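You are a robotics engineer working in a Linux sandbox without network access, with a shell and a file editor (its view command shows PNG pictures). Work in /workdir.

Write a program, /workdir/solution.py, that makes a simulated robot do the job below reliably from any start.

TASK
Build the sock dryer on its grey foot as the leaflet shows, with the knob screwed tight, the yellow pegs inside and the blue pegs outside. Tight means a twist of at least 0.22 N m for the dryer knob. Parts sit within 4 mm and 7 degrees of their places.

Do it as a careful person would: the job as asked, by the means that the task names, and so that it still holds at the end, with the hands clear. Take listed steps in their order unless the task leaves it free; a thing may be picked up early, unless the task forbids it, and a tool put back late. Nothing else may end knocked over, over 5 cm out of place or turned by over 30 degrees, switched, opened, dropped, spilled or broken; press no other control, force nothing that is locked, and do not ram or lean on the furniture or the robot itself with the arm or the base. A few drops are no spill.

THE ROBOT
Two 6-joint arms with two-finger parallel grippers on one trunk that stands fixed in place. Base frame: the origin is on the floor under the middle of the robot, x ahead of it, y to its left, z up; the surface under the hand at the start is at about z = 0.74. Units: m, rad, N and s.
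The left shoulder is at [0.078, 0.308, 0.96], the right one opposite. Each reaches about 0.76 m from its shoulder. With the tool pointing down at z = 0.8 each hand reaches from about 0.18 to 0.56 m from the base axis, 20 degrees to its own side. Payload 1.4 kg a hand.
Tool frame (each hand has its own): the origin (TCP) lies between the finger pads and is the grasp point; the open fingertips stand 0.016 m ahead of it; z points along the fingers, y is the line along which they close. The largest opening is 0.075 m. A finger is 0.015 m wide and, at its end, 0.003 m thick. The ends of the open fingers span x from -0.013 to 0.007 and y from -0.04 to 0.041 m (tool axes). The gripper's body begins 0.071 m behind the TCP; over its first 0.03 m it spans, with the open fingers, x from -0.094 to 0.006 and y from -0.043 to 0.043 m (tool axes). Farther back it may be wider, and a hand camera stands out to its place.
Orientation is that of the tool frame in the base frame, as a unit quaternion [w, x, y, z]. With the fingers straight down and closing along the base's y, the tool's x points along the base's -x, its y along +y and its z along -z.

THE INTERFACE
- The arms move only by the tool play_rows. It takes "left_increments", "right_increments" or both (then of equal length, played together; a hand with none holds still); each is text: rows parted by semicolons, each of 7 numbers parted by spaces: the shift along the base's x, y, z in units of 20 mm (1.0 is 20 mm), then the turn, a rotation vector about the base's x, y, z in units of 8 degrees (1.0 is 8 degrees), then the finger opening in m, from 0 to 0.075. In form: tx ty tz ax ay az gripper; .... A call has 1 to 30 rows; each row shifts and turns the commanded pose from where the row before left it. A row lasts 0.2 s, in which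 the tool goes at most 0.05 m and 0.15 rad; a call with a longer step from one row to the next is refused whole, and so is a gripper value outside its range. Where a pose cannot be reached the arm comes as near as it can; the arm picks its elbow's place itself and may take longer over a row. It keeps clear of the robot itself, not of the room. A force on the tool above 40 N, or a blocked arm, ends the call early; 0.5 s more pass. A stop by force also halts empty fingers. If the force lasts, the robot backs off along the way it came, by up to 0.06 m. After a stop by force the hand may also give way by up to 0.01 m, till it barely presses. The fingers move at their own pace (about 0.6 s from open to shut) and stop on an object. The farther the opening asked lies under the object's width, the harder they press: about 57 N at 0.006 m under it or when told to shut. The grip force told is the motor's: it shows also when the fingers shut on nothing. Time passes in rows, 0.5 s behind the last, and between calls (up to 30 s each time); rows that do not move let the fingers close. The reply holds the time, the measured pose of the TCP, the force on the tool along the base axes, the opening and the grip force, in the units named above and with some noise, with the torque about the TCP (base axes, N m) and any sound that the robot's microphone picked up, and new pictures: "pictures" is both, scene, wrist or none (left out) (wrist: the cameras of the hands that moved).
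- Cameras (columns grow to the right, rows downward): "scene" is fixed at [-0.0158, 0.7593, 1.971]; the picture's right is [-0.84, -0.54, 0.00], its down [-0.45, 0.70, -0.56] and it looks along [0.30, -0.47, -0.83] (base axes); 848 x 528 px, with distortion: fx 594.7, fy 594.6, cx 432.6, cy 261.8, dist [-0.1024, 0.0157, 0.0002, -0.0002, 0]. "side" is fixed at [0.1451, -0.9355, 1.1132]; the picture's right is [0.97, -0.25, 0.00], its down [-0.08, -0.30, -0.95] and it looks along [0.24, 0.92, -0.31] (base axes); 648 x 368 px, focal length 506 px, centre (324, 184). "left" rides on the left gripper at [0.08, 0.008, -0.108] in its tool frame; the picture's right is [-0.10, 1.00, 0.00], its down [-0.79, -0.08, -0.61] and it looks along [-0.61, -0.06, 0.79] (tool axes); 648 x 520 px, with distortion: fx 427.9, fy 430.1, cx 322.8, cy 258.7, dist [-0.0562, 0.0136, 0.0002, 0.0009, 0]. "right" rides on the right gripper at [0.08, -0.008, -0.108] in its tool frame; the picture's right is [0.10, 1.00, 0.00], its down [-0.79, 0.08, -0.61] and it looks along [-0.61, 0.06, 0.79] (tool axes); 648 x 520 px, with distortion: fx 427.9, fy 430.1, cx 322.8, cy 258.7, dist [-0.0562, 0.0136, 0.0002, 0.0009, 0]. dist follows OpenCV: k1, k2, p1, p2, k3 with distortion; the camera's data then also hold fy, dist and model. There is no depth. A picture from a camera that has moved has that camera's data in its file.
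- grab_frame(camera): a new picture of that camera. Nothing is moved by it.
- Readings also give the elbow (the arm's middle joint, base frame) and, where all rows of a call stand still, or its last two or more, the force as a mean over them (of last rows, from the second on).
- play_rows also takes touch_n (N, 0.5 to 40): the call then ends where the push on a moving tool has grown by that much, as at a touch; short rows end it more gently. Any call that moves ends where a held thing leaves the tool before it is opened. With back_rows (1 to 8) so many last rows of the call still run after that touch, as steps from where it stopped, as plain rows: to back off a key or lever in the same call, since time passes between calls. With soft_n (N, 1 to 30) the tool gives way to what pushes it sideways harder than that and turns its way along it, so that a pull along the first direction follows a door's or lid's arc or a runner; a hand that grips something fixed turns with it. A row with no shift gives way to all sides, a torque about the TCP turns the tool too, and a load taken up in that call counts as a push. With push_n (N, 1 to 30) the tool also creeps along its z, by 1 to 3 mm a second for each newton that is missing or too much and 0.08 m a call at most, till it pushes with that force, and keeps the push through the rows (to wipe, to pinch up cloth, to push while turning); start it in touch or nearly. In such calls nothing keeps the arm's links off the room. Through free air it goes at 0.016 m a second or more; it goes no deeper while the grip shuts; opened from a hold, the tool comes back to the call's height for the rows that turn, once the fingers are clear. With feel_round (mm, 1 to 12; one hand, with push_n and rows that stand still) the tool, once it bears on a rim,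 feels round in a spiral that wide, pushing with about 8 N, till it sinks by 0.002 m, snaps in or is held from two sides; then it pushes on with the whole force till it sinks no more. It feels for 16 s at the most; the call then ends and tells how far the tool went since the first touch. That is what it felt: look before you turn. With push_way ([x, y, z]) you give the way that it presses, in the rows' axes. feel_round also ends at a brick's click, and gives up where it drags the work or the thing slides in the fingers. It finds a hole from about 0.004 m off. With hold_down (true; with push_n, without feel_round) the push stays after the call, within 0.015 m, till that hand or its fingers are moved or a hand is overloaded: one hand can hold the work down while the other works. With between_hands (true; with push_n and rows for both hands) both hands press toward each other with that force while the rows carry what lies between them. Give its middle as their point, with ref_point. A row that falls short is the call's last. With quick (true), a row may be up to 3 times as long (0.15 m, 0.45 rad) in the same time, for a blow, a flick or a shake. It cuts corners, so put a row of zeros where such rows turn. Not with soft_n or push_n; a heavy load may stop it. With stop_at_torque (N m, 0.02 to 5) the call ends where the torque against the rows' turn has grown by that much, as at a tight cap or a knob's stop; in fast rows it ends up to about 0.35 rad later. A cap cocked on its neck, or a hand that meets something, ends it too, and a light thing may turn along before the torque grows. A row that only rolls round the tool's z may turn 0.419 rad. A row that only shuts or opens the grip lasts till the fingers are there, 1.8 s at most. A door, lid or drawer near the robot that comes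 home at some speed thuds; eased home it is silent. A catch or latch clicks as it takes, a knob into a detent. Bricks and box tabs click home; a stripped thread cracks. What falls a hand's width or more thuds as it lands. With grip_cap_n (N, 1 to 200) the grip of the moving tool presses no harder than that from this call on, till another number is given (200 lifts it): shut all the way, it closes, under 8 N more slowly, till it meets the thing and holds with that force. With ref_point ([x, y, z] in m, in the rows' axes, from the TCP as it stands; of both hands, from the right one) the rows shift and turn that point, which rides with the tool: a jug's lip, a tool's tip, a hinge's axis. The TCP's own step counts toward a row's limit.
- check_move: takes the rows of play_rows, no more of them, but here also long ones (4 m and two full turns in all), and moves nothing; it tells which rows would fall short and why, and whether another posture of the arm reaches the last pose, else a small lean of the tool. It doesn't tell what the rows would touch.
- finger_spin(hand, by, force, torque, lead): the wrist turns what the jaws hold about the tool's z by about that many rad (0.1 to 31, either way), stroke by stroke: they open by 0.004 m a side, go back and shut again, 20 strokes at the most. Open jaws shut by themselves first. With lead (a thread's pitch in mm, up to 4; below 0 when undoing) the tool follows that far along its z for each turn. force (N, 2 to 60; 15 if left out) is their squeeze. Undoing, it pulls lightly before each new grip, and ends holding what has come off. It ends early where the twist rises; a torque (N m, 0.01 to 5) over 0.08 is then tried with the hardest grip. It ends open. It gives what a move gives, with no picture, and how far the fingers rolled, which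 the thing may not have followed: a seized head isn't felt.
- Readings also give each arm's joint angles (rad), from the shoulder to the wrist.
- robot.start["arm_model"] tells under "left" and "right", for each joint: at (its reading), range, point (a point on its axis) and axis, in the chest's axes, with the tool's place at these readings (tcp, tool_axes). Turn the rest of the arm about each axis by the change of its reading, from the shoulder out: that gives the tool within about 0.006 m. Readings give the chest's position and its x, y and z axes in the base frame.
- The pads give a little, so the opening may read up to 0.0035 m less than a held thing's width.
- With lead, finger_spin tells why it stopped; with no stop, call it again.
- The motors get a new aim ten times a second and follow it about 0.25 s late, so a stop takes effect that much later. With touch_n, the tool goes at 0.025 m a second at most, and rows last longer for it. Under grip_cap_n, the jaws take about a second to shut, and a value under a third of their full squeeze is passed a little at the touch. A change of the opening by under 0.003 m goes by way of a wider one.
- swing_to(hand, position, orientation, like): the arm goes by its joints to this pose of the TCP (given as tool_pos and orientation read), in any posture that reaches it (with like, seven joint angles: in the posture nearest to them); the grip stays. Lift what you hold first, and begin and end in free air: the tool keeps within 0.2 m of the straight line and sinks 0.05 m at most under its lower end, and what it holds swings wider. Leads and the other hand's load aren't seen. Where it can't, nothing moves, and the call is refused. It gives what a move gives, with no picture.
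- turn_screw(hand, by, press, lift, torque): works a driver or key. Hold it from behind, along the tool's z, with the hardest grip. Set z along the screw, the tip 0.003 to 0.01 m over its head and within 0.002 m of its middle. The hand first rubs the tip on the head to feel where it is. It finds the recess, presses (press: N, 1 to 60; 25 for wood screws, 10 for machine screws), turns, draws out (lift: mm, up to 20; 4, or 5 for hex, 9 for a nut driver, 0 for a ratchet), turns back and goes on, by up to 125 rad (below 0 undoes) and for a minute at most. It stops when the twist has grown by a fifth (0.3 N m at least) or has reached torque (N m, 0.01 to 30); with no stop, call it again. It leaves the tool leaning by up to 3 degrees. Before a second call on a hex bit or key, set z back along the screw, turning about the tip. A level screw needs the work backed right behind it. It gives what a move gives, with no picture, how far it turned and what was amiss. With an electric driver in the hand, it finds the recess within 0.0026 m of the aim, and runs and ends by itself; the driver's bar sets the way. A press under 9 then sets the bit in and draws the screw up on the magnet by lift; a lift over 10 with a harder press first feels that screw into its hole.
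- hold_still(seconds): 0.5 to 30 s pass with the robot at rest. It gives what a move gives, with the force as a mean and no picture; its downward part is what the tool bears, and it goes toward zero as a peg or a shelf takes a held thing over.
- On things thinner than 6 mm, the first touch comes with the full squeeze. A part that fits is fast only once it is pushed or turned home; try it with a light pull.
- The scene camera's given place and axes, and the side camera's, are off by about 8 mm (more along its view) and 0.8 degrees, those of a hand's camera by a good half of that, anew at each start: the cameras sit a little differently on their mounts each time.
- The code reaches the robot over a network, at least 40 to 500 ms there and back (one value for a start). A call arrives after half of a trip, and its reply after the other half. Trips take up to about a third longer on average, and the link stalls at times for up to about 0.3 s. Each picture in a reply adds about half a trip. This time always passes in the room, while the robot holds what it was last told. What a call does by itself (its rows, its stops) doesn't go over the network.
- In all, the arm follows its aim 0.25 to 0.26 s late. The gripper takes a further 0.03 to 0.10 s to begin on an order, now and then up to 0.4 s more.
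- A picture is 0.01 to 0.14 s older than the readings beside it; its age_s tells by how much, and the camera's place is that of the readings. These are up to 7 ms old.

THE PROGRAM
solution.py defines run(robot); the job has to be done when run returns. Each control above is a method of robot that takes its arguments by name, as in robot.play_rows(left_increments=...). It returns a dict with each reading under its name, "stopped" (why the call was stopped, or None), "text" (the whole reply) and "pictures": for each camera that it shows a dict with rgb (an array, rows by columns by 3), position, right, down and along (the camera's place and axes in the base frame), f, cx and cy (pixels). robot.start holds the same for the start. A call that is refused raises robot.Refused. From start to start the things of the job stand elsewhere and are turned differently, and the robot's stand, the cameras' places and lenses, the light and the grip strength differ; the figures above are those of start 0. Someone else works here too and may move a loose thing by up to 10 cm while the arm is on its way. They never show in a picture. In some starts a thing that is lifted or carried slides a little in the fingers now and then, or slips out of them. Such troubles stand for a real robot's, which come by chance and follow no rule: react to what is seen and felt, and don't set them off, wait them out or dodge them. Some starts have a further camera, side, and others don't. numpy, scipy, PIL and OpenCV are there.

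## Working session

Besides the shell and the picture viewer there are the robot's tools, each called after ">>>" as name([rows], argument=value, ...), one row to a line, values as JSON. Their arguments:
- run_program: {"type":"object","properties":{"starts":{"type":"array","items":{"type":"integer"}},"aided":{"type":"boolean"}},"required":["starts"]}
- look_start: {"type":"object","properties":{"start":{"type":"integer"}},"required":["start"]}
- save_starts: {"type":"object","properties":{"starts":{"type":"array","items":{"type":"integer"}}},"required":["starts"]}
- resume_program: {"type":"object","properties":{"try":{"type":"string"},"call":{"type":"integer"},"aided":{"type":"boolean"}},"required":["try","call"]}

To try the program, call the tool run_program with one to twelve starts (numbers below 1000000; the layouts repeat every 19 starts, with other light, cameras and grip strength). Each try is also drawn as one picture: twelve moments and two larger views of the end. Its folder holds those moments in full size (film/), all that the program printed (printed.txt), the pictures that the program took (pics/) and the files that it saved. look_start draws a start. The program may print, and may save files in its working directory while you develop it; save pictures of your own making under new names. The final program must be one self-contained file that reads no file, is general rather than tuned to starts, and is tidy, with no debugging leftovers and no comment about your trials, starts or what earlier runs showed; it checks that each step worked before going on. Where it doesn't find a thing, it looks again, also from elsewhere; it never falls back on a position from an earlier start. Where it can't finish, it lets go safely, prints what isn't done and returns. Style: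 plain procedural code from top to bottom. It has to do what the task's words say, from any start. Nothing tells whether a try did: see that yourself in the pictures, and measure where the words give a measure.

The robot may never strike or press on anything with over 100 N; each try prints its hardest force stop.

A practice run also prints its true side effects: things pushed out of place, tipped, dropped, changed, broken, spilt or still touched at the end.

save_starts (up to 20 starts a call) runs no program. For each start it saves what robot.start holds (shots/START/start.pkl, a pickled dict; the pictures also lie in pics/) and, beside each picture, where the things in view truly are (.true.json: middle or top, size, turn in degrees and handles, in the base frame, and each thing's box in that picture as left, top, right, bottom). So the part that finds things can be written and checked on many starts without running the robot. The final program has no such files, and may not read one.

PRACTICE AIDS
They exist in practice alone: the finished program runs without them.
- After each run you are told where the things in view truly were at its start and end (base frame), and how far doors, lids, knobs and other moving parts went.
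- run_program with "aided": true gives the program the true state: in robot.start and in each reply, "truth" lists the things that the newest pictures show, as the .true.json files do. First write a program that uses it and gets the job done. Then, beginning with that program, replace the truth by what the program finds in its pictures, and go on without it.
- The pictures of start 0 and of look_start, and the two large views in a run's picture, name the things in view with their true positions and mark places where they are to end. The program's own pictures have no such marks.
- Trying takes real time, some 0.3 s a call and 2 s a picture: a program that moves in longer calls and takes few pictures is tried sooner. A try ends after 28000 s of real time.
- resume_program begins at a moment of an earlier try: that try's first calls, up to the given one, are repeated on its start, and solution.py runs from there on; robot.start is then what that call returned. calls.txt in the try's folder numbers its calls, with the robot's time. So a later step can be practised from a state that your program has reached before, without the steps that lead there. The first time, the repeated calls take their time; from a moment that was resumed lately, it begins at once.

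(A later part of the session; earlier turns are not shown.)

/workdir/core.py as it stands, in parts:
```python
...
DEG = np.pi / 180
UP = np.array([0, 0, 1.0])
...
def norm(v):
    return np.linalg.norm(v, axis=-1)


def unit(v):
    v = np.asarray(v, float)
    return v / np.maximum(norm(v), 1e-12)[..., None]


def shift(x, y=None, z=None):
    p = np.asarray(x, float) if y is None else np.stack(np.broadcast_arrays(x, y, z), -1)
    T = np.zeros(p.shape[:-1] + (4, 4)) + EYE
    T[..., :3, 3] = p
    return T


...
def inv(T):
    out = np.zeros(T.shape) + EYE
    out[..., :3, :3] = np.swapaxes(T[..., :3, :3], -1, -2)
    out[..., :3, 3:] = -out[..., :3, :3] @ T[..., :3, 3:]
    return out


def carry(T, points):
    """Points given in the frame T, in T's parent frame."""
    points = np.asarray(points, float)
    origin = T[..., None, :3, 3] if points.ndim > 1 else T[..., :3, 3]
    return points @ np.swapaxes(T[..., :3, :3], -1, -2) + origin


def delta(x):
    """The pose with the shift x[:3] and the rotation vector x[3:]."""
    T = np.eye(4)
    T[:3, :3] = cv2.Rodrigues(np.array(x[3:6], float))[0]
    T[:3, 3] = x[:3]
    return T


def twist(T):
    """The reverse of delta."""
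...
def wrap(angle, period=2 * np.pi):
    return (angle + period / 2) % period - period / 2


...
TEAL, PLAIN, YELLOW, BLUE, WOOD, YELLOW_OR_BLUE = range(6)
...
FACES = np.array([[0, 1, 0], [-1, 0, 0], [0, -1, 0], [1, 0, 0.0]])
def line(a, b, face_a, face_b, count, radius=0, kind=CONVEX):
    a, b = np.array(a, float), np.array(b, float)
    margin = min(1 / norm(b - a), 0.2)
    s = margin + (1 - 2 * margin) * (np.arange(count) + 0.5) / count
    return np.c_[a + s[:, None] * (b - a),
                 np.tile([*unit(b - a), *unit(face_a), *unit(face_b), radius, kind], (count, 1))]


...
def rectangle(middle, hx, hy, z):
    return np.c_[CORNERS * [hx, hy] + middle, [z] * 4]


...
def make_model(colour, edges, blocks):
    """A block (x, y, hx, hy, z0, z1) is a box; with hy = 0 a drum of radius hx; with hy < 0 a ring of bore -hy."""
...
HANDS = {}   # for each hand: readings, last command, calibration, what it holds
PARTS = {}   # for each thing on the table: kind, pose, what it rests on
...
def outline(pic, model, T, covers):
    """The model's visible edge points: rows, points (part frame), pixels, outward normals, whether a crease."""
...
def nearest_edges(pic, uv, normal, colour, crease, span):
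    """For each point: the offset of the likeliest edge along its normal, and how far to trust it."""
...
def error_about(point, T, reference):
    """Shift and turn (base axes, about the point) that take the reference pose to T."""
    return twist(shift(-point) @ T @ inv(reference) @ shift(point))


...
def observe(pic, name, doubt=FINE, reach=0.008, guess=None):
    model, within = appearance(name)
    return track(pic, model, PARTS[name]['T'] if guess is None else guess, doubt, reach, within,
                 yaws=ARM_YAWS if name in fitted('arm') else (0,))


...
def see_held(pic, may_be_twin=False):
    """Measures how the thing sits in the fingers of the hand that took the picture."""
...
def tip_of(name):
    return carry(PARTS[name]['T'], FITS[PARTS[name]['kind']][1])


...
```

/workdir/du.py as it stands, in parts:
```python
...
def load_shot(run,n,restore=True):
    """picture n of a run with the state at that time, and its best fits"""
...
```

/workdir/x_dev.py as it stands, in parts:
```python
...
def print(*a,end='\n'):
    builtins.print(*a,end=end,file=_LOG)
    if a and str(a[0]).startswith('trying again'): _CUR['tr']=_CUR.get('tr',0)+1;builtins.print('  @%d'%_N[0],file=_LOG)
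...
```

```bash
cd /workdir && sed -n 1,75p src/15_models.py; cat > t119.py <<'E'
from du import *
K=np.array([1e3,1e3,1e3,57,57,57])
for run in ('030_start135','030_start132','030_start138'):
    d='runs/'+run
    for f in sorted(glob.glob(d+'/f0[0-2]*.pkl')):
        D=pickle.load(open(f,'rb'));n=D['pic']['n']
        if 'pos' not in D['fits'] or n<20: continue
        H,A=D['snap'];own=H[D['pic']['hand']]['holds']=='post'
        F=D['fits']['pos'];p=D['pic'];T=F['T'];v=unit(inv(T)[:3,:3]@(p['T'][:3,3]-carry(T,UP*.05)))
        e=error_about(T[:3,3],T,F['guess']);s=unit(T[:3,3]-p['T'][:3,3])
        print(run[-3:],n,'own' if own else '   ',A['post']['state'],'m %.2f n%d'%(F['match'],F['count']),'az %.0f'%abs(wrap(np.arctan2(v[1],v[0]),np.pi/2)/DEG),'range %.0f'%(1e3*norm(T[:3,3]-p['T'][:3,3])),'along %.1f'%(e[:3]@s*1e3),e*K)
E
python t119.py
```

```text
# ---------------------------------------------------------------- drawings of the parts (mm)
# An edge row holds: point, direction, the normals of its two faces, rounding radius, type, colour.

CONVEX, ROUND, CONCAVE, SMOOTH = range(4)
TEAL, PLAIN, YELLOW, BLUE, WOOD, YELLOW_OR_BLUE = range(6)
CORNERS = np.array([[1, 1], [-1, 1], [-1, -1], [1, -1.0]])
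FACES = np.array([[0, 1, 0], [-1, 0, 0], [0, -1, 0], [1, 0, 0.0]])


def line(a, b, face_a, face_b, count, radius=0, kind=CONVEX):
    a, b = np.array(a, float), np.array(b, float)
    margin = min(1 / norm(b - a), 0.2)
    s = margin + (1 - 2 * margin) * (np.arange(count) + 0.5) / count
    return np.c_[a + s[:, None] * (b - a),
                 np.tile([*unit(b - a), *unit(face_a), *unit(face_b), radius, kind], (count, 1))]


def circle(r, z, face_a, face_b, count, radius=0, kind=CONVEX):
    """The faces are given as (outward, upward)."""
    angle = (np.arange(count) + 0.5) * 2 * np.pi / count
    out = np.c_[np.cos(angle), np.sin(angle), 0 * angle]
    return np.c_[out * r + UP * z, np.cross(UP, out), unit(out * face_a[0] + UP * face_a[1]),
                 unit(out * face_b[0] + UP * face_b[1]), np.tile([radius, kind], (count, 1))]


def flanks(r, z0, z1, count):
    return np.vstack([line(UP * z0, UP * z1, [s, 0, 0], [s, 0, 0], count, r, ROUND) for s in (1, -1)])


def rectangle(middle, hx, hy, z):
    return np.c_[CORNERS * [hx, hy] + middle, [z] * 4]


def hole(middle, hx, hy, z, up=1, count=5):
    c = rectangle(middle, hx, hy, z)
    return np.vstack([line(c[i], c[(i + 1) % 4], UP * up, -FACES[i], count) for i in range(4)])


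def column(levels, counts, bottom=0, top=0, radius=0):
    """Rectangular sections (hx, hy, z) from the bottom up; bottom and top give the points on each end edge."""
    rings = [rectangle((0, 0), hx - radius, hy - radius, z) for hx, hy, z in levels]
    rings[0][:, 2] += radius
    rings[-1][:, 2] -= radius
    faces = [[np.cross(a[(i + 1) % 4] - a[i], b[i] - a[i]) for i in range(4)] for a, b in zip(rings, rings[1:])]
    rows = []
    for i in range(4):
        rows += [line(a[i], b[i], f[i], f[i - 1], n, radius) for a, b, f, n in zip(rings, rings[1:], faces, counts)]
        rows += [line(rings[k][i], rings[k][(i + 1) % 4], faces[k][i], UP * up, n, radius)
                 for k, up, n in ((0, -1, bottom), (-1, 1, top)) if n]
    return np.vstack(rows)


def hull(points):
    """The bounding planes of a convex solid, in metres."""
    return np.unique(ConvexHull(np.array(points, float)).equations.round(6), axis=0) * [1, 1, 1, MM]


def box(x, y, hx, hy, z0, z1, count):
    edges = column([(hx, hy, z0), (hx, hy, z1)], (3,), count, count)
    edges[:, :2] += x, y
    return edges


def block_corners(block):
    x, y, hx, hy, *levels = block
    angle = np.arange(16) * np.pi / 8
    plan = CORNERS * [hx, hy] + (x, y) if hy > 0 else np.c_[x + hx * np.cos(angle), y + hx * np.sin(angle)]
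    return np.array([(*p, z) for p in plan for z in levels])


def make_model(colour, edges, blocks):
    """A block (x, y, hx, hy, z0, z1) is a box; with hy = 0 a drum of radius hx; with hy < 0 a ring of bore -hy."""
    rows = np.vstack(edges)
135 93     loose m 0.85 n98 az 4 range 291 along 0.0 [ 0.06  0.01 -0.    0.   -0.02 -0.  ]
135 101 own held m 0.77 n64 az 6 range 242 along 0.7 [ 0.18 -1.08 -0.77 -0.46  0.16  0.09]
135 103 own held m 0.73 n62 az 6 range 245 along 3.2 [-0.01 -7.38  0.49 -2.23 -0.01  0.04]
135 106     held m 0.85 n55 az 8 range 255 along 0.4 [-4.31  0.62  1.24  0.03  0.16  0.02]
135 108 own held m 0.72 n64 az 6 range 246 along 0.8 [-1.91 -2.39  0.52 -1.01  0.65  0.2 ]
135 110     held m 0.90 n82 az 8 range 270 along -0.7 [-4.46  0.69  1.59  0.08  0.26  0.17]
135 121 own held m 0.73 n63 az 6 range 245 along 2.9 [-0.35 -1.96 -2.2  -0.97  0.17 -0.03]
135 123     held m 0.40 n29 az 40 range 248 along 0.1 [ 0.16  0.25  0.01  0.3  -0.39  0.02]
135 124     held m 0.41 n30 az 40 range 248 along 0.4 [ 0.1   0.63  0.08  0.38 -0.44  0.01]
135 129 own held m 0.69 n53 az 6 range 235 along -1.1 [ 0.14  0.35  1.02 -0.04 -0.03  0.  ]
135 131     held m 0.40 n24 az 30 range 268 along -0.0 [-0.72 -0.32  0.18  0.11 -0.22  0.  ]
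135 133     held m 0.76 n31 az 26 range 269 along 0.3 [-0.29  1.06  1.49  0.1  -0.04  0.02]
135 135 own held m 0.69 n57 az 6 range 239 along 0.3 [-0.04 -0.81  0.13 -0.37  0.03  0.04]
135 137     held m 0.92 n88 az 29 range 275 along -0.9 [-6.53  3.03  1.02  0.79  1.36  0.12]
135 148 own held m 0.60 n52 az 6 range 243 along 1.1 [-0.59 -2.82  0.36 -0.94  0.19 -0.11]
135 151 own held m 0.78 n80 az 6 range 251 along -0.1 [ 1.05  0.96 -0.4  -0.09 -0.27  0.03]
135 154 own held m 0.75 n82 az 6 range 252 along 0.8 [ 2.69 -2.54  0.21 -0.98 -0.94 -0.11]
135 156     held m 0.68 n38 az 42 range 246 along -0.7 [-3.34 -4.79 -1.28 -0.41  0.36 -0.07]
135 157     held m 0.68 n39 az 42 range 246 along -0.8 [-3.36 -4.85 -1.23 -0.41  0.35 -0.07]
135 163 own held m 0.70 n75 az 7 range 251 along -0.2 [-0.35  0.42  0.03  0.14  0.17  0.25]
135 165     held m 0.83 n43 az 0 range 270 along 0.3 [-5.73 -0.91 -2.88 -0.07  0.4  -0.02]
135 167 own held m 0.76 n82 az 7 range 252 along 0.1 [-0.04 -0.26  0.   -0.08  0.02  0.12]
135 169     held m 0.87 n80 az 30 range 256 along -1.3 [-2.72 -0.65 -2.46  0.11  0.25  0.1 ]
135 180 own held m 0.78 n83 az 7 range 252 along 0.1 [-0.25 -0.43  0.12 -0.18  0.09  0.16]
135 182     held m 0.74 n47 az 26 range 226 along -2.1 [-3.65 -7.49 -7.09 -0.54  0.55 -0.14]
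135 192 own held m 0.73 n74 az 7 range 250 along -0.2 [-0.06 -0.27  0.36 -0.15  0.03  0.  ]
135 199     fitted m 0.89 n126 az 20 range 352 along -1.3 [-0.15 -0.35  1.79  0.16  0.01 -0.12]
135 212     fitted m 0.91 n74 az 18 range 333 along -1.0 [ 1.92  2.81  1.39 -0.36  0.72  1.64]
135 214     fitted m 0.96 n73 az 20 range 323 along -1.1 [-1.31 -0.15  0.79 -0.14  0.3  -0.26]
135 221     fitted m 0.92 n64 az 20 range 282 along -0.7 [-1.83  0.59  0.01 -0.59  0.12 -0.33]
135 225     fitted m 0.89 n56 az 20 range 317 along -0.3 [-1.37 -1.    0.01  0.19 -0.13 -0.17]
132 111     loose m 0.79 n108 az 5 range 317 along -0.0 [-0.17 -0.02 -0.06 -0.    0.07  0.01]
132 120 own held m 0.78 n79 az 5 range 259 along 1.8 [ 0.1  -0.01 -2.   -0.   -0.23 -0.13]
132 122 own held m 0.79 n86 az 6 range 266 along -3.1 [ 0.04  0.07  3.37  0.32 -0.04  0.22]
132 125     held m 0.71 n42 az 30 range 272 along -0.8 [-3.87 -4.81 -3.83 -0.4   0.4  -0.07]
132 127 own held m 0.81 n88 az 6 range 266 along -3.3 [ 0.07  0.42  3.44  0.45 -0.06  0.12]
132 129     held m 0.62 n44 az 41 range 264 along -0.9 [-4.09 -5.65 -1.56 -0.51  0.47 -0.07]
132 138 own held m 0.81 n84 az 5 range 265 along -3.5 [ 0.18  0.95  3.42  0.69 -0.12 -0.09]
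132 145     fitted m 0.75 n104 az 4 range 367 along -1.3 [-0.01 -0.19  1.55 -0.08  0.14  0.38]
132 156     fitted m 0.76 n71 az 20 range 351 along -1.0 [-0.11  0.7   0.9  -0.33  0.48  1.78]
132 158     fitted m 0.84 n75 az 21 range 343 along -1.2 [-1.8  -0.11  0.7  -0.1   0.36  0.33]
132 167     fitted m 0.84 n65 az 20 range 300 along -1.3 [-2.86  1.51 -0.    0.39 -0.23 -1.3 ]
132 171     fitted m 0.83 n62 az 18 range 331 along -2.6 [-1.64  1.34  1.96 -0.11  0.17 -0.11]
138 89     loose m 0.90 n99 az 1 range 313 along -0.1 [-0.22  0.04 -0.04  0.02  0.08  0.02]
138 99 own held m 0.92 n85 az 1 range 266 along -0.7 [ 0.01  0.02  0.79  0.01 -0.02 -0.01]
138 101 own held m 0.95 n87 az 1 range 265 along -1.2 [-2.78  0.15 -0.01  0.05  0.91 -0.08]
138 104     held m 0.90 n68 az 20 range 242 along -1.2 [ 3.3  -0.01  0.4   0.17 -0.56 -0.09]
138 106 own held m 0.92 n83 az 1 range 265 along -0.1 [-0.39 -0.13 -0.09 -0.05  0.16 -0.05]
138 108     held m 0.87 n75 az 22 range 227 along -1.2 [ 4.72  0.44  0.02  0.33 -0.93 -0.04]
138 118 own held m 0.94 n86 az 1 range 264 along -1.3 [-2.36 -0.28  0.24 -0.1   0.75 -0.02]
138 125     fitted m 0.86 n119 az 6 range 355 along -1.2 [ 0.03 -0.    1.6   0.03 -0.12 -1.47]
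138 141     fitted m 0.94 n74 az 45 range 350 along -1.3 [-0.37  0.13  1.22  0.21  0.39 -1.26]
138 143     fitted m 0.93 n71 az 44 range 344 along -0.7 [-0.25  0.56  0.49  0.08  0.04 -0.37]
138 148     fitted m 0.90 n64 az 44 range 299 along -0.1 [-0.7  -0.14 -0.01 -0.1   0.04 -0.56]
138 152     fitted m 0.94 n59 az 44 range 331 along -0.3 [-0.47  0.83  0.    0.15 -0.21 -0.59]
```

```bash
cd /workdir && cat > t120.py <<'E'
from du import *
K=np.array([1e3,1e3,1e3,57,57,57])
def post(h=8,r=0.):
    c0,c1=rectangle((0,0),h-r,h-r,2),rectangle((0,0),h-r,h-r,177)
    edges=[line(c0[i],c1[i],FACES[i],FACES[i-1],45,r) for i in range(4)]
    return make_model(PLAIN, edges, [(0, 0, 7, 7, 2, 177)])
R=[]
for run in ('030_start135','030_start132','030_start138'):
    d='runs/'+run;V=[]
    for f in sorted(glob.glob(d+'/f0[0-2]*.pkl')):
        D=pickle.load(open(f,'rb'));n=D['pic']['n']
        if 'pos' not in D['fits'] or n<20: continue
        p,F=load_shot(run,n);T=F['pos']['T']
        v=unit(inv(T)[:3,:3]@(p['T'][:3,3]-carry(T,UP*.05)));az=abs(wrap(np.arctan2(v[1],v[0]),np.pi/2)/DEG)
        m=post();r,X,uv,nn,cr=outline(p,m,T,F['pos']['cov'])
        off,tr,ins=nearest_edges(p,uv,nn,m['edges'][r,14].astype(int),cr,3)
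        z=carry(inv(p['T'])@T,X)[:,2];mm=off*z/p['f']*1e3;e=r//45
        w=sum(np.median(mm[(e==k)&~cr&(tr>.5)]) for k in range(4) if ((e==k)&~cr&(tr>.5)).sum()>3)
        R.append((az,run[-3:],n,HANDS[p['hand']]['holds']=='post',w,np.median(z)*1e3))
for r in sorted(R): print('az %.0f %s %d own %d  width error %.2f mm at %.0f'%r)
E
python t120.py
```

```text
az 0 135 165 own 0  width error -0.13 mm at 247
az 1 138 89 own 0  width error 0.04 mm at 187
az 1 138 118 own 1  width error 0.04 mm at 156
az 1 138 106 own 1  width error 0.01 mm at 157
az 1 138 101 own 1  width error 0.02 mm at 157
az 1 138 99 own 1  width error -0.01 mm at 158
az 4 135 93 own 0  width error -0.03 mm at 174
az 4 132 145 own 0  width error 0.44 mm at 280
az 5 132 111 own 0  width error 0.11 mm at 208
az 5 132 138 own 1  width error -0.05 mm at 167
az 5 132 120 own 1  width error -0.02 mm at 172
az 6 135 148 own 1  width error 0.09 mm at 154
az 6 132 127 own 1  width error -0.04 mm at 169
az 6 132 122 own 1  width error -0.07 mm at 169
az 6 135 101 own 1  width error -0.01 mm at 143
az 6 135 151 own 1  width error 0.01 mm at 152
az 6 135 103 own 1  width error 0.00 mm at 147
az 6 135 108 own 1  width error 0.01 mm at 148
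az 6 135 129 own 1  width error 0.01 mm at 148
az 6 135 135 own 1  width error 0.01 mm at 148
az 6 135 121 own 1  width error 0.06 mm at 148
az 6 138 125 own 0  width error 0.00 mm at 279
az 6 135 154 own 1  width error 0.01 mm at 154
az 7 135 163 own 1  width error -0.01 mm at 154
az 7 135 192 own 1  width error -0.01 mm at 151
az 7 135 167 own 1  width error -0.04 mm at 154
az 7 135 180 own 1  width error -0.01 mm at 154
az 8 135 110 own 0  width error 0.10 mm at 244
az 8 135 106 own 0  width error -0.28 mm at 235
az 18 135 212 own 0  width error 0.14 mm at 183
az 18 132 171 own 0  width error 0.06 mm at 216
az 20 135 221 own 0  width error 0.01 mm at 171
az 20 132 167 own 0  width error 0.01 mm at 192
az 20 132 156 own 0  width error 0.36 mm at 209
az 20 135 214 own 0  width error 0.08 mm at 178
az 20 135 225 own 0  width error 0.02 mm at 199
az 20 138 104 own 0  width error 0.09 mm at 226
az 20 135 199 own 0  width error 0.15 mm at 284
az 21 132 158 own 0  width error 0.18 mm at 206
az 22 138 108 own 0  width error 0.04 mm at 207
az 26 135 182 own 0  width error 0.51 mm at 209
az 26 135 133 own 0  width error -0.11 mm at 252
az 29 135 137 own 0  width error 0.08 mm at 248
az 30 135 131 own 0  width error -0.27 mm at 248
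az 30 132 125 own 0  width error 0.99 mm at 255
az 30 135 169 own 0  width error 0.07 mm at 230
az 40 135 123 own 0  width error 0.34 mm at 227
az 40 135 124 own 0  width error -0.06 mm at 227
az 41 132 129 own 0  width error 0.98 mm at 244
az 42 135 156 own 0  width error 0.79 mm at 228
az 42 135 157 own 0  width error 0.76 mm at 228
az 44 138 152 own 0  width error 0.02 mm at 212
az 44 138 148 own 0  width error 0.02 mm at 187
az 44 138 143 own 0  width error -0.04 mm at 196
az 45 138 141 own 0  width error 0.15 mm at 201
```

```bash
cd /workdir && cat > t121.py <<'E'
from du import *
K=np.array([1e3,1e3,1e3,57,57,57])
for run in ('030_start135','030_start132','030_start138'):
    d='runs/'+run
    for f in sorted(glob.glob(d+'/f0[0-2]*.pkl')):
        D=pickle.load(open(f,'rb'));n=D['pic']['n']
        if 'pos' not in D['fits'] or n<20: continue
        p,F=load_shot(run,n)
        if HANDS[p['hand']]['holds']=='post' or PARTS['post']['state']!='held': continue
        T=PARTS['post']['T'];tip=tip_of('post');s=unit(tip-p['T'][:3,3]);sh=unit(s*[1,1,0])
        a=observe(p,'post',[0.004] * 3 + [0.015] * 3, 0.01)
        b=max((observe(p,'post',[0.008]*3+[0.04]*3,0.012,shift(tip+far*s)@delta([0,0,0,*(sh*t)])@shift(-tip)@T) for t in(-.04,0,.04) for far in(-.01,0,.01)),key=lambda f:f['evidence'])
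        c=observe(p,'post',[0.008]*3+[0.04]*3,0.012)
        ch=b['T']@inv(T)
        di=observe(p,'dish',[0.005, 0.005, 0.004, 0.02, 0.02, 0.06],.012)
        fo=observe(p,'foot',[0.005, 0.005, 0.002, 0.02, 0.02, 0.06],.009,di['T']@inv(PARTS['dish']['T'])@PARTS['foot']['T'])
        e=error_about(tip,b['T'],T);ed=error_about(tip,di['T'],PARTS['dish']['T'])
        print(run[-3:],n,'old %.2f loose %.2f multi %.2f'%(a['match'],c['match'],b['match']),'along %.1f tilt %.1f yaw %.1f'%(e[:3]@s*1e3,e[3:]@sh*57,e[5]*57),'| dish %.2f n%d along %.1f tilt %.1f'%(di['match'],di['count'],ed[:3]@s*1e3,ed[3:]@sh*57),'| foot %.2f'%fo['match'],'sight',sh[:2])
E
python t121.py
```

```text
135 106 old 0.85 loose 0.85 multi 0.87 along 8.0 tilt 0.2 yaw -0.1 | dish 0.92 n143 along 1.5 tilt 0.8 | foot 0.93 sight [-0.11  0.99]
135 110 old 0.90 loose 0.93 multi 0.93 along 0.4 tilt 0.3 yaw 0.8 | dish 0.89 n126 along 0.4 tilt 1.0 | foot 0.77 sight [0.16 0.99]
135 123 old 0.40 loose 0.75 multi 0.85 along -4.5 tilt -2.0 yaw -0.0 | dish 0.82 n125 along -0.5 tilt 0.6 | foot 0.75 sight [-0.63  0.78]
135 124 old 0.41 loose 0.86 multi 0.86 along -3.8 tilt -1.9 yaw 0.0 | dish 0.83 n126 along -0.5 tilt 0.6 | foot 0.77 sight [-0.63  0.78]
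135 131 old 0.40 loose 0.85 multi 0.87 along -2.5 tilt -2.0 yaw -0.0 | dish 0.89 n138 along 1.7 tilt 0.5 | foot 0.93 sight [-0.47  0.88]
135 133 old 0.76 loose 0.91 multi 0.91 along -0.5 tilt -2.0 yaw -0.0 | dish 0.90 n129 along 1.5 tilt 0.4 | foot 0.95 sight [-0.42  0.91]
135 137 old 0.92 loose 0.93 multi 0.93 along -0.7 tilt 1.8 yaw 0.7 | dish 0.90 n129 along 3.1 tilt 1.0 | foot 0.80 sight [0.51 0.86]
135 156 old 0.68 loose 0.71 multi 0.78 along -10.5 tilt 0.4 yaw 0.1 | dish 0.84 n121 along 5.1 tilt 0.8 | foot 0.13 sight [-0.65  0.76]
135 157 old 0.68 loose 0.74 multi 0.80 along -10.3 tilt 0.5 yaw 0.0 | dish 0.83 n119 along 5.1 tilt 0.8 | foot 0.11 sight [-0.65  0.76]
135 165 old 0.83 loose 0.85 multi 0.85 along 1.2 tilt 0.3 yaw 0.0 | dish 0.85 n127 along 3.9 tilt 0.9 | foot 0.89 sight [0.03 1.  ]
135 169 old 0.87 loose 0.86 multi 0.86 along -4.9 tilt 0.2 yaw 0.9 | dish 0.90 n60 along -1.0 tilt 1.0 | foot 0.84 sight [0.87 0.49]
135 182 old 0.74 loose 0.90 multi 0.91 along -6.6 tilt 1.1 yaw -0.3 | dish 0.86 n133 along -3.2 tilt 0.8 | foot 0.85 sight [-0.39  0.92]
132 125 old 0.71 loose 0.73 multi 0.88 along -11.4 tilt 0.3 yaw -0.0 | dish 0.86 n130 along 0.8 tilt 1.0 | foot 0.94 sight [-0.48  0.88]
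132 129 old 0.62 loose 0.64 multi 0.79 along -11.1 tilt 0.7 yaw 0.2 | dish 0.79 n125 along 0.2 tilt 0.9 | foot 0.84 sight [-0.63  0.78]
138 104 old 0.90 loose 0.89 multi 0.91 along -2.7 tilt -0.8 yaw -0.1 | dish 0.94 n141 along 2.0 tilt 0.2 | foot 0.98 sight [-0.34  0.94]
138 108 old 0.87 loose 0.88 multi 0.95 along -2.2 tilt -1.0 yaw 0.0 | dish 0.91 n127 along 1.0 tilt 0.1 | foot 0.94 sight [-0.38  0.93]
```

```bash
cd /workdir && cp -r src src_030 && grep -n "DEBUG" src/70_handle.py | sed -n 1,14p | cut -c1-220; cat > t122.py <<'E'
from du import *
K=np.array([1e3,1e3,1e3,57,57,57])
import core
core.print=lambda *a,**k:None
for run in ('030_start135','030_start132','030_start138'):
    d='runs/'+run;G=None
    for f in sorted(glob.glob(d+'/f0[0-2]*.pkl')):
        D=pickle.load(open(f,'rb'));n=D['pic']['n']
        if 'pos' not in D['fits'] or n<20: continue
        p,F=load_shot(run,n);H=HANDS[p['hand']]
        if H['holds']!='post': continue
        if G is None: G=G0=H['grasp']
        H['grasp']=G;r=see_held(p);G=H['grasp']
        e=twist(inv(G0@shift(UP*.177))@G@shift(UP*.177))*K
        out=[]
        for dz in (-.03,-.012,.008):
            H['grasp']=G@shift(UP*-dz);r2=see_held(p);out.append((inv(G)@H['grasp'])[2,3]*1e3)
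        print(run[-3:],n,'m %.2f lead %.0f'%(r['match'],r['lead']),e,'recovers',np.array(out))
E
python t122.py
```

```text
116:            print('  again', names[0], '%d' % (support * 100), (error_about(before[:3, 3], T, before) * [1e3, 1e3, 1e3, 57, 57, 57]).round(1))  # DEBUG
215:        print('  moved', (moved * [1e3, 1e3, 1e3, 57, 57, 57]).round())  # DEBUG
299:    change = twist(inv(shift(UP * 0.008)) @ inv(pic['tool']) @ found['T'] @ inv(H['grasp']) @ shift(UP * 0.008)) * [1e3, 1e3, 1e3, 57, 57, 57]  # DEBUG
300:    if norm(change) > 4: print('  SLID', H['holds'], change.round(), '%d' % (found['match'] * 100))  # DEBUG
348:    print('  meet', (moved * [1e3, 1e3, 1e3, 57, 57, 57]).round(), '%d' % (found['match'] * 100))  # DEBUG
388:        print('%d n%d' % (aim['match'] * 100, aim['count']), end=' ')  # DEBUG
412:    print('    align', pic['hand'][0], '%d' % (held['match'] * 100), end=' ')  # DEBUG
421:    print((step * [1e3, 1e3, 1e3, 57, 57, 57]).round(1))  # DEBUG
495:    print('   ', (off_place(HANDS[hand]['holds'], on, seat) / MM).round(1), np.round(STATE['reply'][hand + '_ft_force']), end='')  # DEBUG
523:    print('\n  peck', HANDS[hand]['holds'], hand[0], (off_place(HANDS[hand]['holds'], on, seat) / MM).round(1), end='')  # DEBUG
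538:    print('\n  draw', HANDS[hand]['holds'], hand[0], (off_place(HANDS[hand]['holds'], on, seat) / MM).round(1), end='')  # DEBUG
554:    print('\n  sway', down, end='')  # DEBUG
590:    print('\n  push', end='')  # DEBUG
601:                print('  beside')  # DEBUG
135 101 m 0.77 lead 46 [ 0.36  0.2  -0.63 -0.42  0.1   0.02] recovers [-0.22  2.38  2.32]
135 103 m 0.73 lead 39 [ 0.84  0.16 -0.48 -0.35 -2.13  0.04] recovers [-0.47 11.72 -0.21]
135 108 m 0.72 lead 38 [ 0.36  0.21 -0.23 -0.91 -2.71  0.35] recovers [-0.4   0.1   0.04]
135 121 m 0.67 lead 30 [ 0.66  0.12 -0.32 -0.88 -2.43  0.3 ] recovers [ 1.69 -0.05 -0.18]
135 129 m 0.70 lead 34 [ 0.88  0.08 -0.34 -0.86 -2.78  0.15] recovers [ 1.76 20.51 -0.17]
135 135 m 0.73 lead 41 [ 0.87  0.06 -0.38 -0.74 -2.45  0.11] recovers [-0.65  0.1  -0.12]
135 148 m 0.61 lead 22 [ 0.31  0.   -0.29 -0.75 -6.09 -0.19] recovers [0.54 0.31 0.15]
135 151 m 0.77 lead 56 [-0.58  0.17 -0.93 -0.48 -6.13 -0.07] recovers [0.26 0.12 0.08]
135 154 m 0.75 lead 55 [-1.11 -0.04 -0.91  0.47 -7.11 -0.12] recovers [ 0.12 -0.61 -0.  ]
135 163 m 0.70 lead 44 [-0.73 -0.01 -1.09  0.38 -6.73  0.08] recovers [ 0.22 -0.5   0.01]
135 167 m 0.75 lead 55 [-0.68 -0.04 -1.09  0.36 -6.73  0.23] recovers [ 0.25 -0.62  0.04]
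135 180 m 0.77 lead 58 [-0.77 -0.02 -1.02  0.27 -6.86  0.4 ] recovers [ 0.22 -0.52  0.03]
135 192 m 0.72 lead 45 [-0.8   0.05 -0.75 -0.11 -5.96  0.54] recovers [1.82 0.33 0.16]
132 120 m 0.81 lead 68 [-3.82  0.52  1.66 -0.12 -1.14 -0.38] recovers [ 1.34 -0.21 -0.21]
132 122 m 0.80 lead 66 [-3.88  0.45  1.52 -0.05 -0.16 -0.15] recovers [-0.38 -0.17 -0.3 ]
132 127 m 0.82 lead 69 [-3.85  0.43  1.52 -0.02 -0.1  -0.09] recovers [-0.36 -0.08 -0.21]
132 138 m 0.82 lead 66 [-3.77  0.57  1.66 -0.47  0.42 -0.06] recovers [-0.24 -0.74 -1.5 ]
138 99 m 0.92 lead 78 [-0.35 -0.27  0.76  0.31 -0.03 -0.08] recovers [0.4  0.97 0.11]
138 101 m 0.95 lead 83 [-0.33 -0.29  0.63  0.35  0.88 -0.18] recovers [ 0.08 -0.05 -0.04]
138 106 m 0.92 lead 76 [-0.23 -0.27  0.53  0.3   1.04 -0.22] recovers [ 0.23 -0.02 -0.02]
138 118 m 0.94 lead 81 [-0.25 -0.25  0.74  0.2   1.79 -0.24] recovers [ 0.19 -0.04 -0.01]
```

```bash
cd /workdir && grep -v "# DEBUG" src/50_find.py | awk '/^def (picture_of|view_points|viewpoints|views_of|view_for|plan_view)/{f=1} /^def /&&!/^def (picture_of|view_points|viewpoints|views_of|view_for|plan_view)/{f=0} f'; grep -n "^def " src/50_find.py | tr '\n' ' '
```

```text
def viewpoints(hand, points, near, far, leave_out=(), liking=lambda sight: -0.3 * sight[:, 2]):
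    """Free poses for a look at the points, as (merit, share seen, hand, tool pose). liking judges lines of sight."""
    random, count, middle = STATE['random'], 1500, points.mean(0)
    R = pointing(np.zeros((count, 3)), random.uniform(-np.pi, np.pi, count), random.uniform(-30, 50, count) * DEG)
    R = R @ turn(0, random.normal(0, 0.15, count))
    rays = unit(np.c_[random.uniform(-0.12, 0.12, count), random.uniform(-0.35, 0.1, count), np.ones(count)])
    looked_at = R @ HANDS[hand]['mount'] @ shift(rays * random.uniform(near, far, (count, 1)))
    poses = shift(middle - carry(looked_at, np.zeros(3))) @ R
    poses[0] = tool(hand)
    q = joints_for(hand, poses, 2)
    way = middle - (poses @ HANDS[hand]['mount'])[:, :3, 3]
    effort = norm((q - HANDS[hand]['q']) * JOINT_REACH)
    merit = liking(unit(way)) - 1.5 * norm(way) - 0.25 * effort + np.minimum(slack(q), 0.25)
    order, best = np.argsort(-merit)[slack(q[np.argsort(-merit)]) > 0.08], []
    for first in range(0, len(order), 150):
        if len(best) < 30:
            some = order[first:first + 150]
            balls = arm_balls(hand, q[some], poses[some], OPEN)
            best += list(some[(clearance(balls) > 0.026) & (gap_to_other_hand(hand, balls) > 0.044)][:40])
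    shares = [share_seen(hand, poses[k], points, leave_out) for k in best]
    return [(merit[k] + 2 * share, share, hand, poses[k]) for k, share in zip(best, shares)]


def picture_of(points, near=0.2, far=0.36, leave_out=(), **options):
    """Takes a picture of the points with the free hand that can see them best."""
    views = [(-9, 0, None, None)]
    for farther in (0, 0.08, 0.18):
        views += [view for hand in free_hands()
                  for view in viewpoints(hand, points, near + farther / 2, far + farther, leave_out, **options)]
        _, share, hand, T = max(views, key=lambda v: v[0])
        if share > 0.5:
            break
    if hand is None:
        raise Trouble('no place to look from')
    if norm(twist(inv(tool(hand)) @ T)) > 0.01:
        travel(hand, T)
    if HANDS[hand]['opening'] < OPEN:
        fingers(hand, OPEN)
    return take_picture(hand)


15:def lying(kind, pose, height): 20:def turns(count, period=2 * np.pi): 24:def either_way(poses): 51:def rests_of(kind): 55:def leaning_rests(kind): 66:def add_part(name, kind, T, on=None): 71:def riders(name): 75:def appearance(name): 83:def as_laid_out(kind): 91:def covers_for(pic, middle, size, leave_out=(), margin=0.8 * MM): 104:def from_above(pictures, colours, height): 117:def proposals(pictures, cue, level=TABLE): 146:def range_to(pic, point): 150:def at_height(pic, T, point, height): 157:def track(pic, model, guess, doubt, reach, leave_out=(), about=None, yaws=(0,)): 169:def best_views(pictures, model, T, leave_out=()): 177:def is_long(model): 182:def shows_bore(pic, T): 190:def identify(pictures, model, place, rests, rough=False, leave_out=(), leaning=False): 220:def note(name, T, fits, doubt=ON_TABLE): 229:def names_of(kind): 233:def new_name(kind): 237:def missing(): 241:def fitted(kind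): 245:def forget(name): 251:def taken(model, T): 257:def is_vacant(kind, point): 261:def discover(pictures, kind, sure, first_time): 282:def discover_leaning(pictures, kind): 293:def peg_colours(fits): 304:def centre_rack(arm): 312:def enter(pictures, kind, found, rough): 335:def discover_all(pictures, sure, first_time): 347:def share_seen(hand, T, points, leave_out): 355:def viewpoints(hand, points, near, far, leave_out=(), liking=lambda sight: -0.3 * sight[:, 2]): 378:def free_hands(): 382:def picture_of(points, near=0.2, far=0.36, leave_out=(), **options): 400:def next_to_see(pictures, kind, near, tried): 417:def search(pictures, near, first_time=False): 436:def survey(robot): 
```

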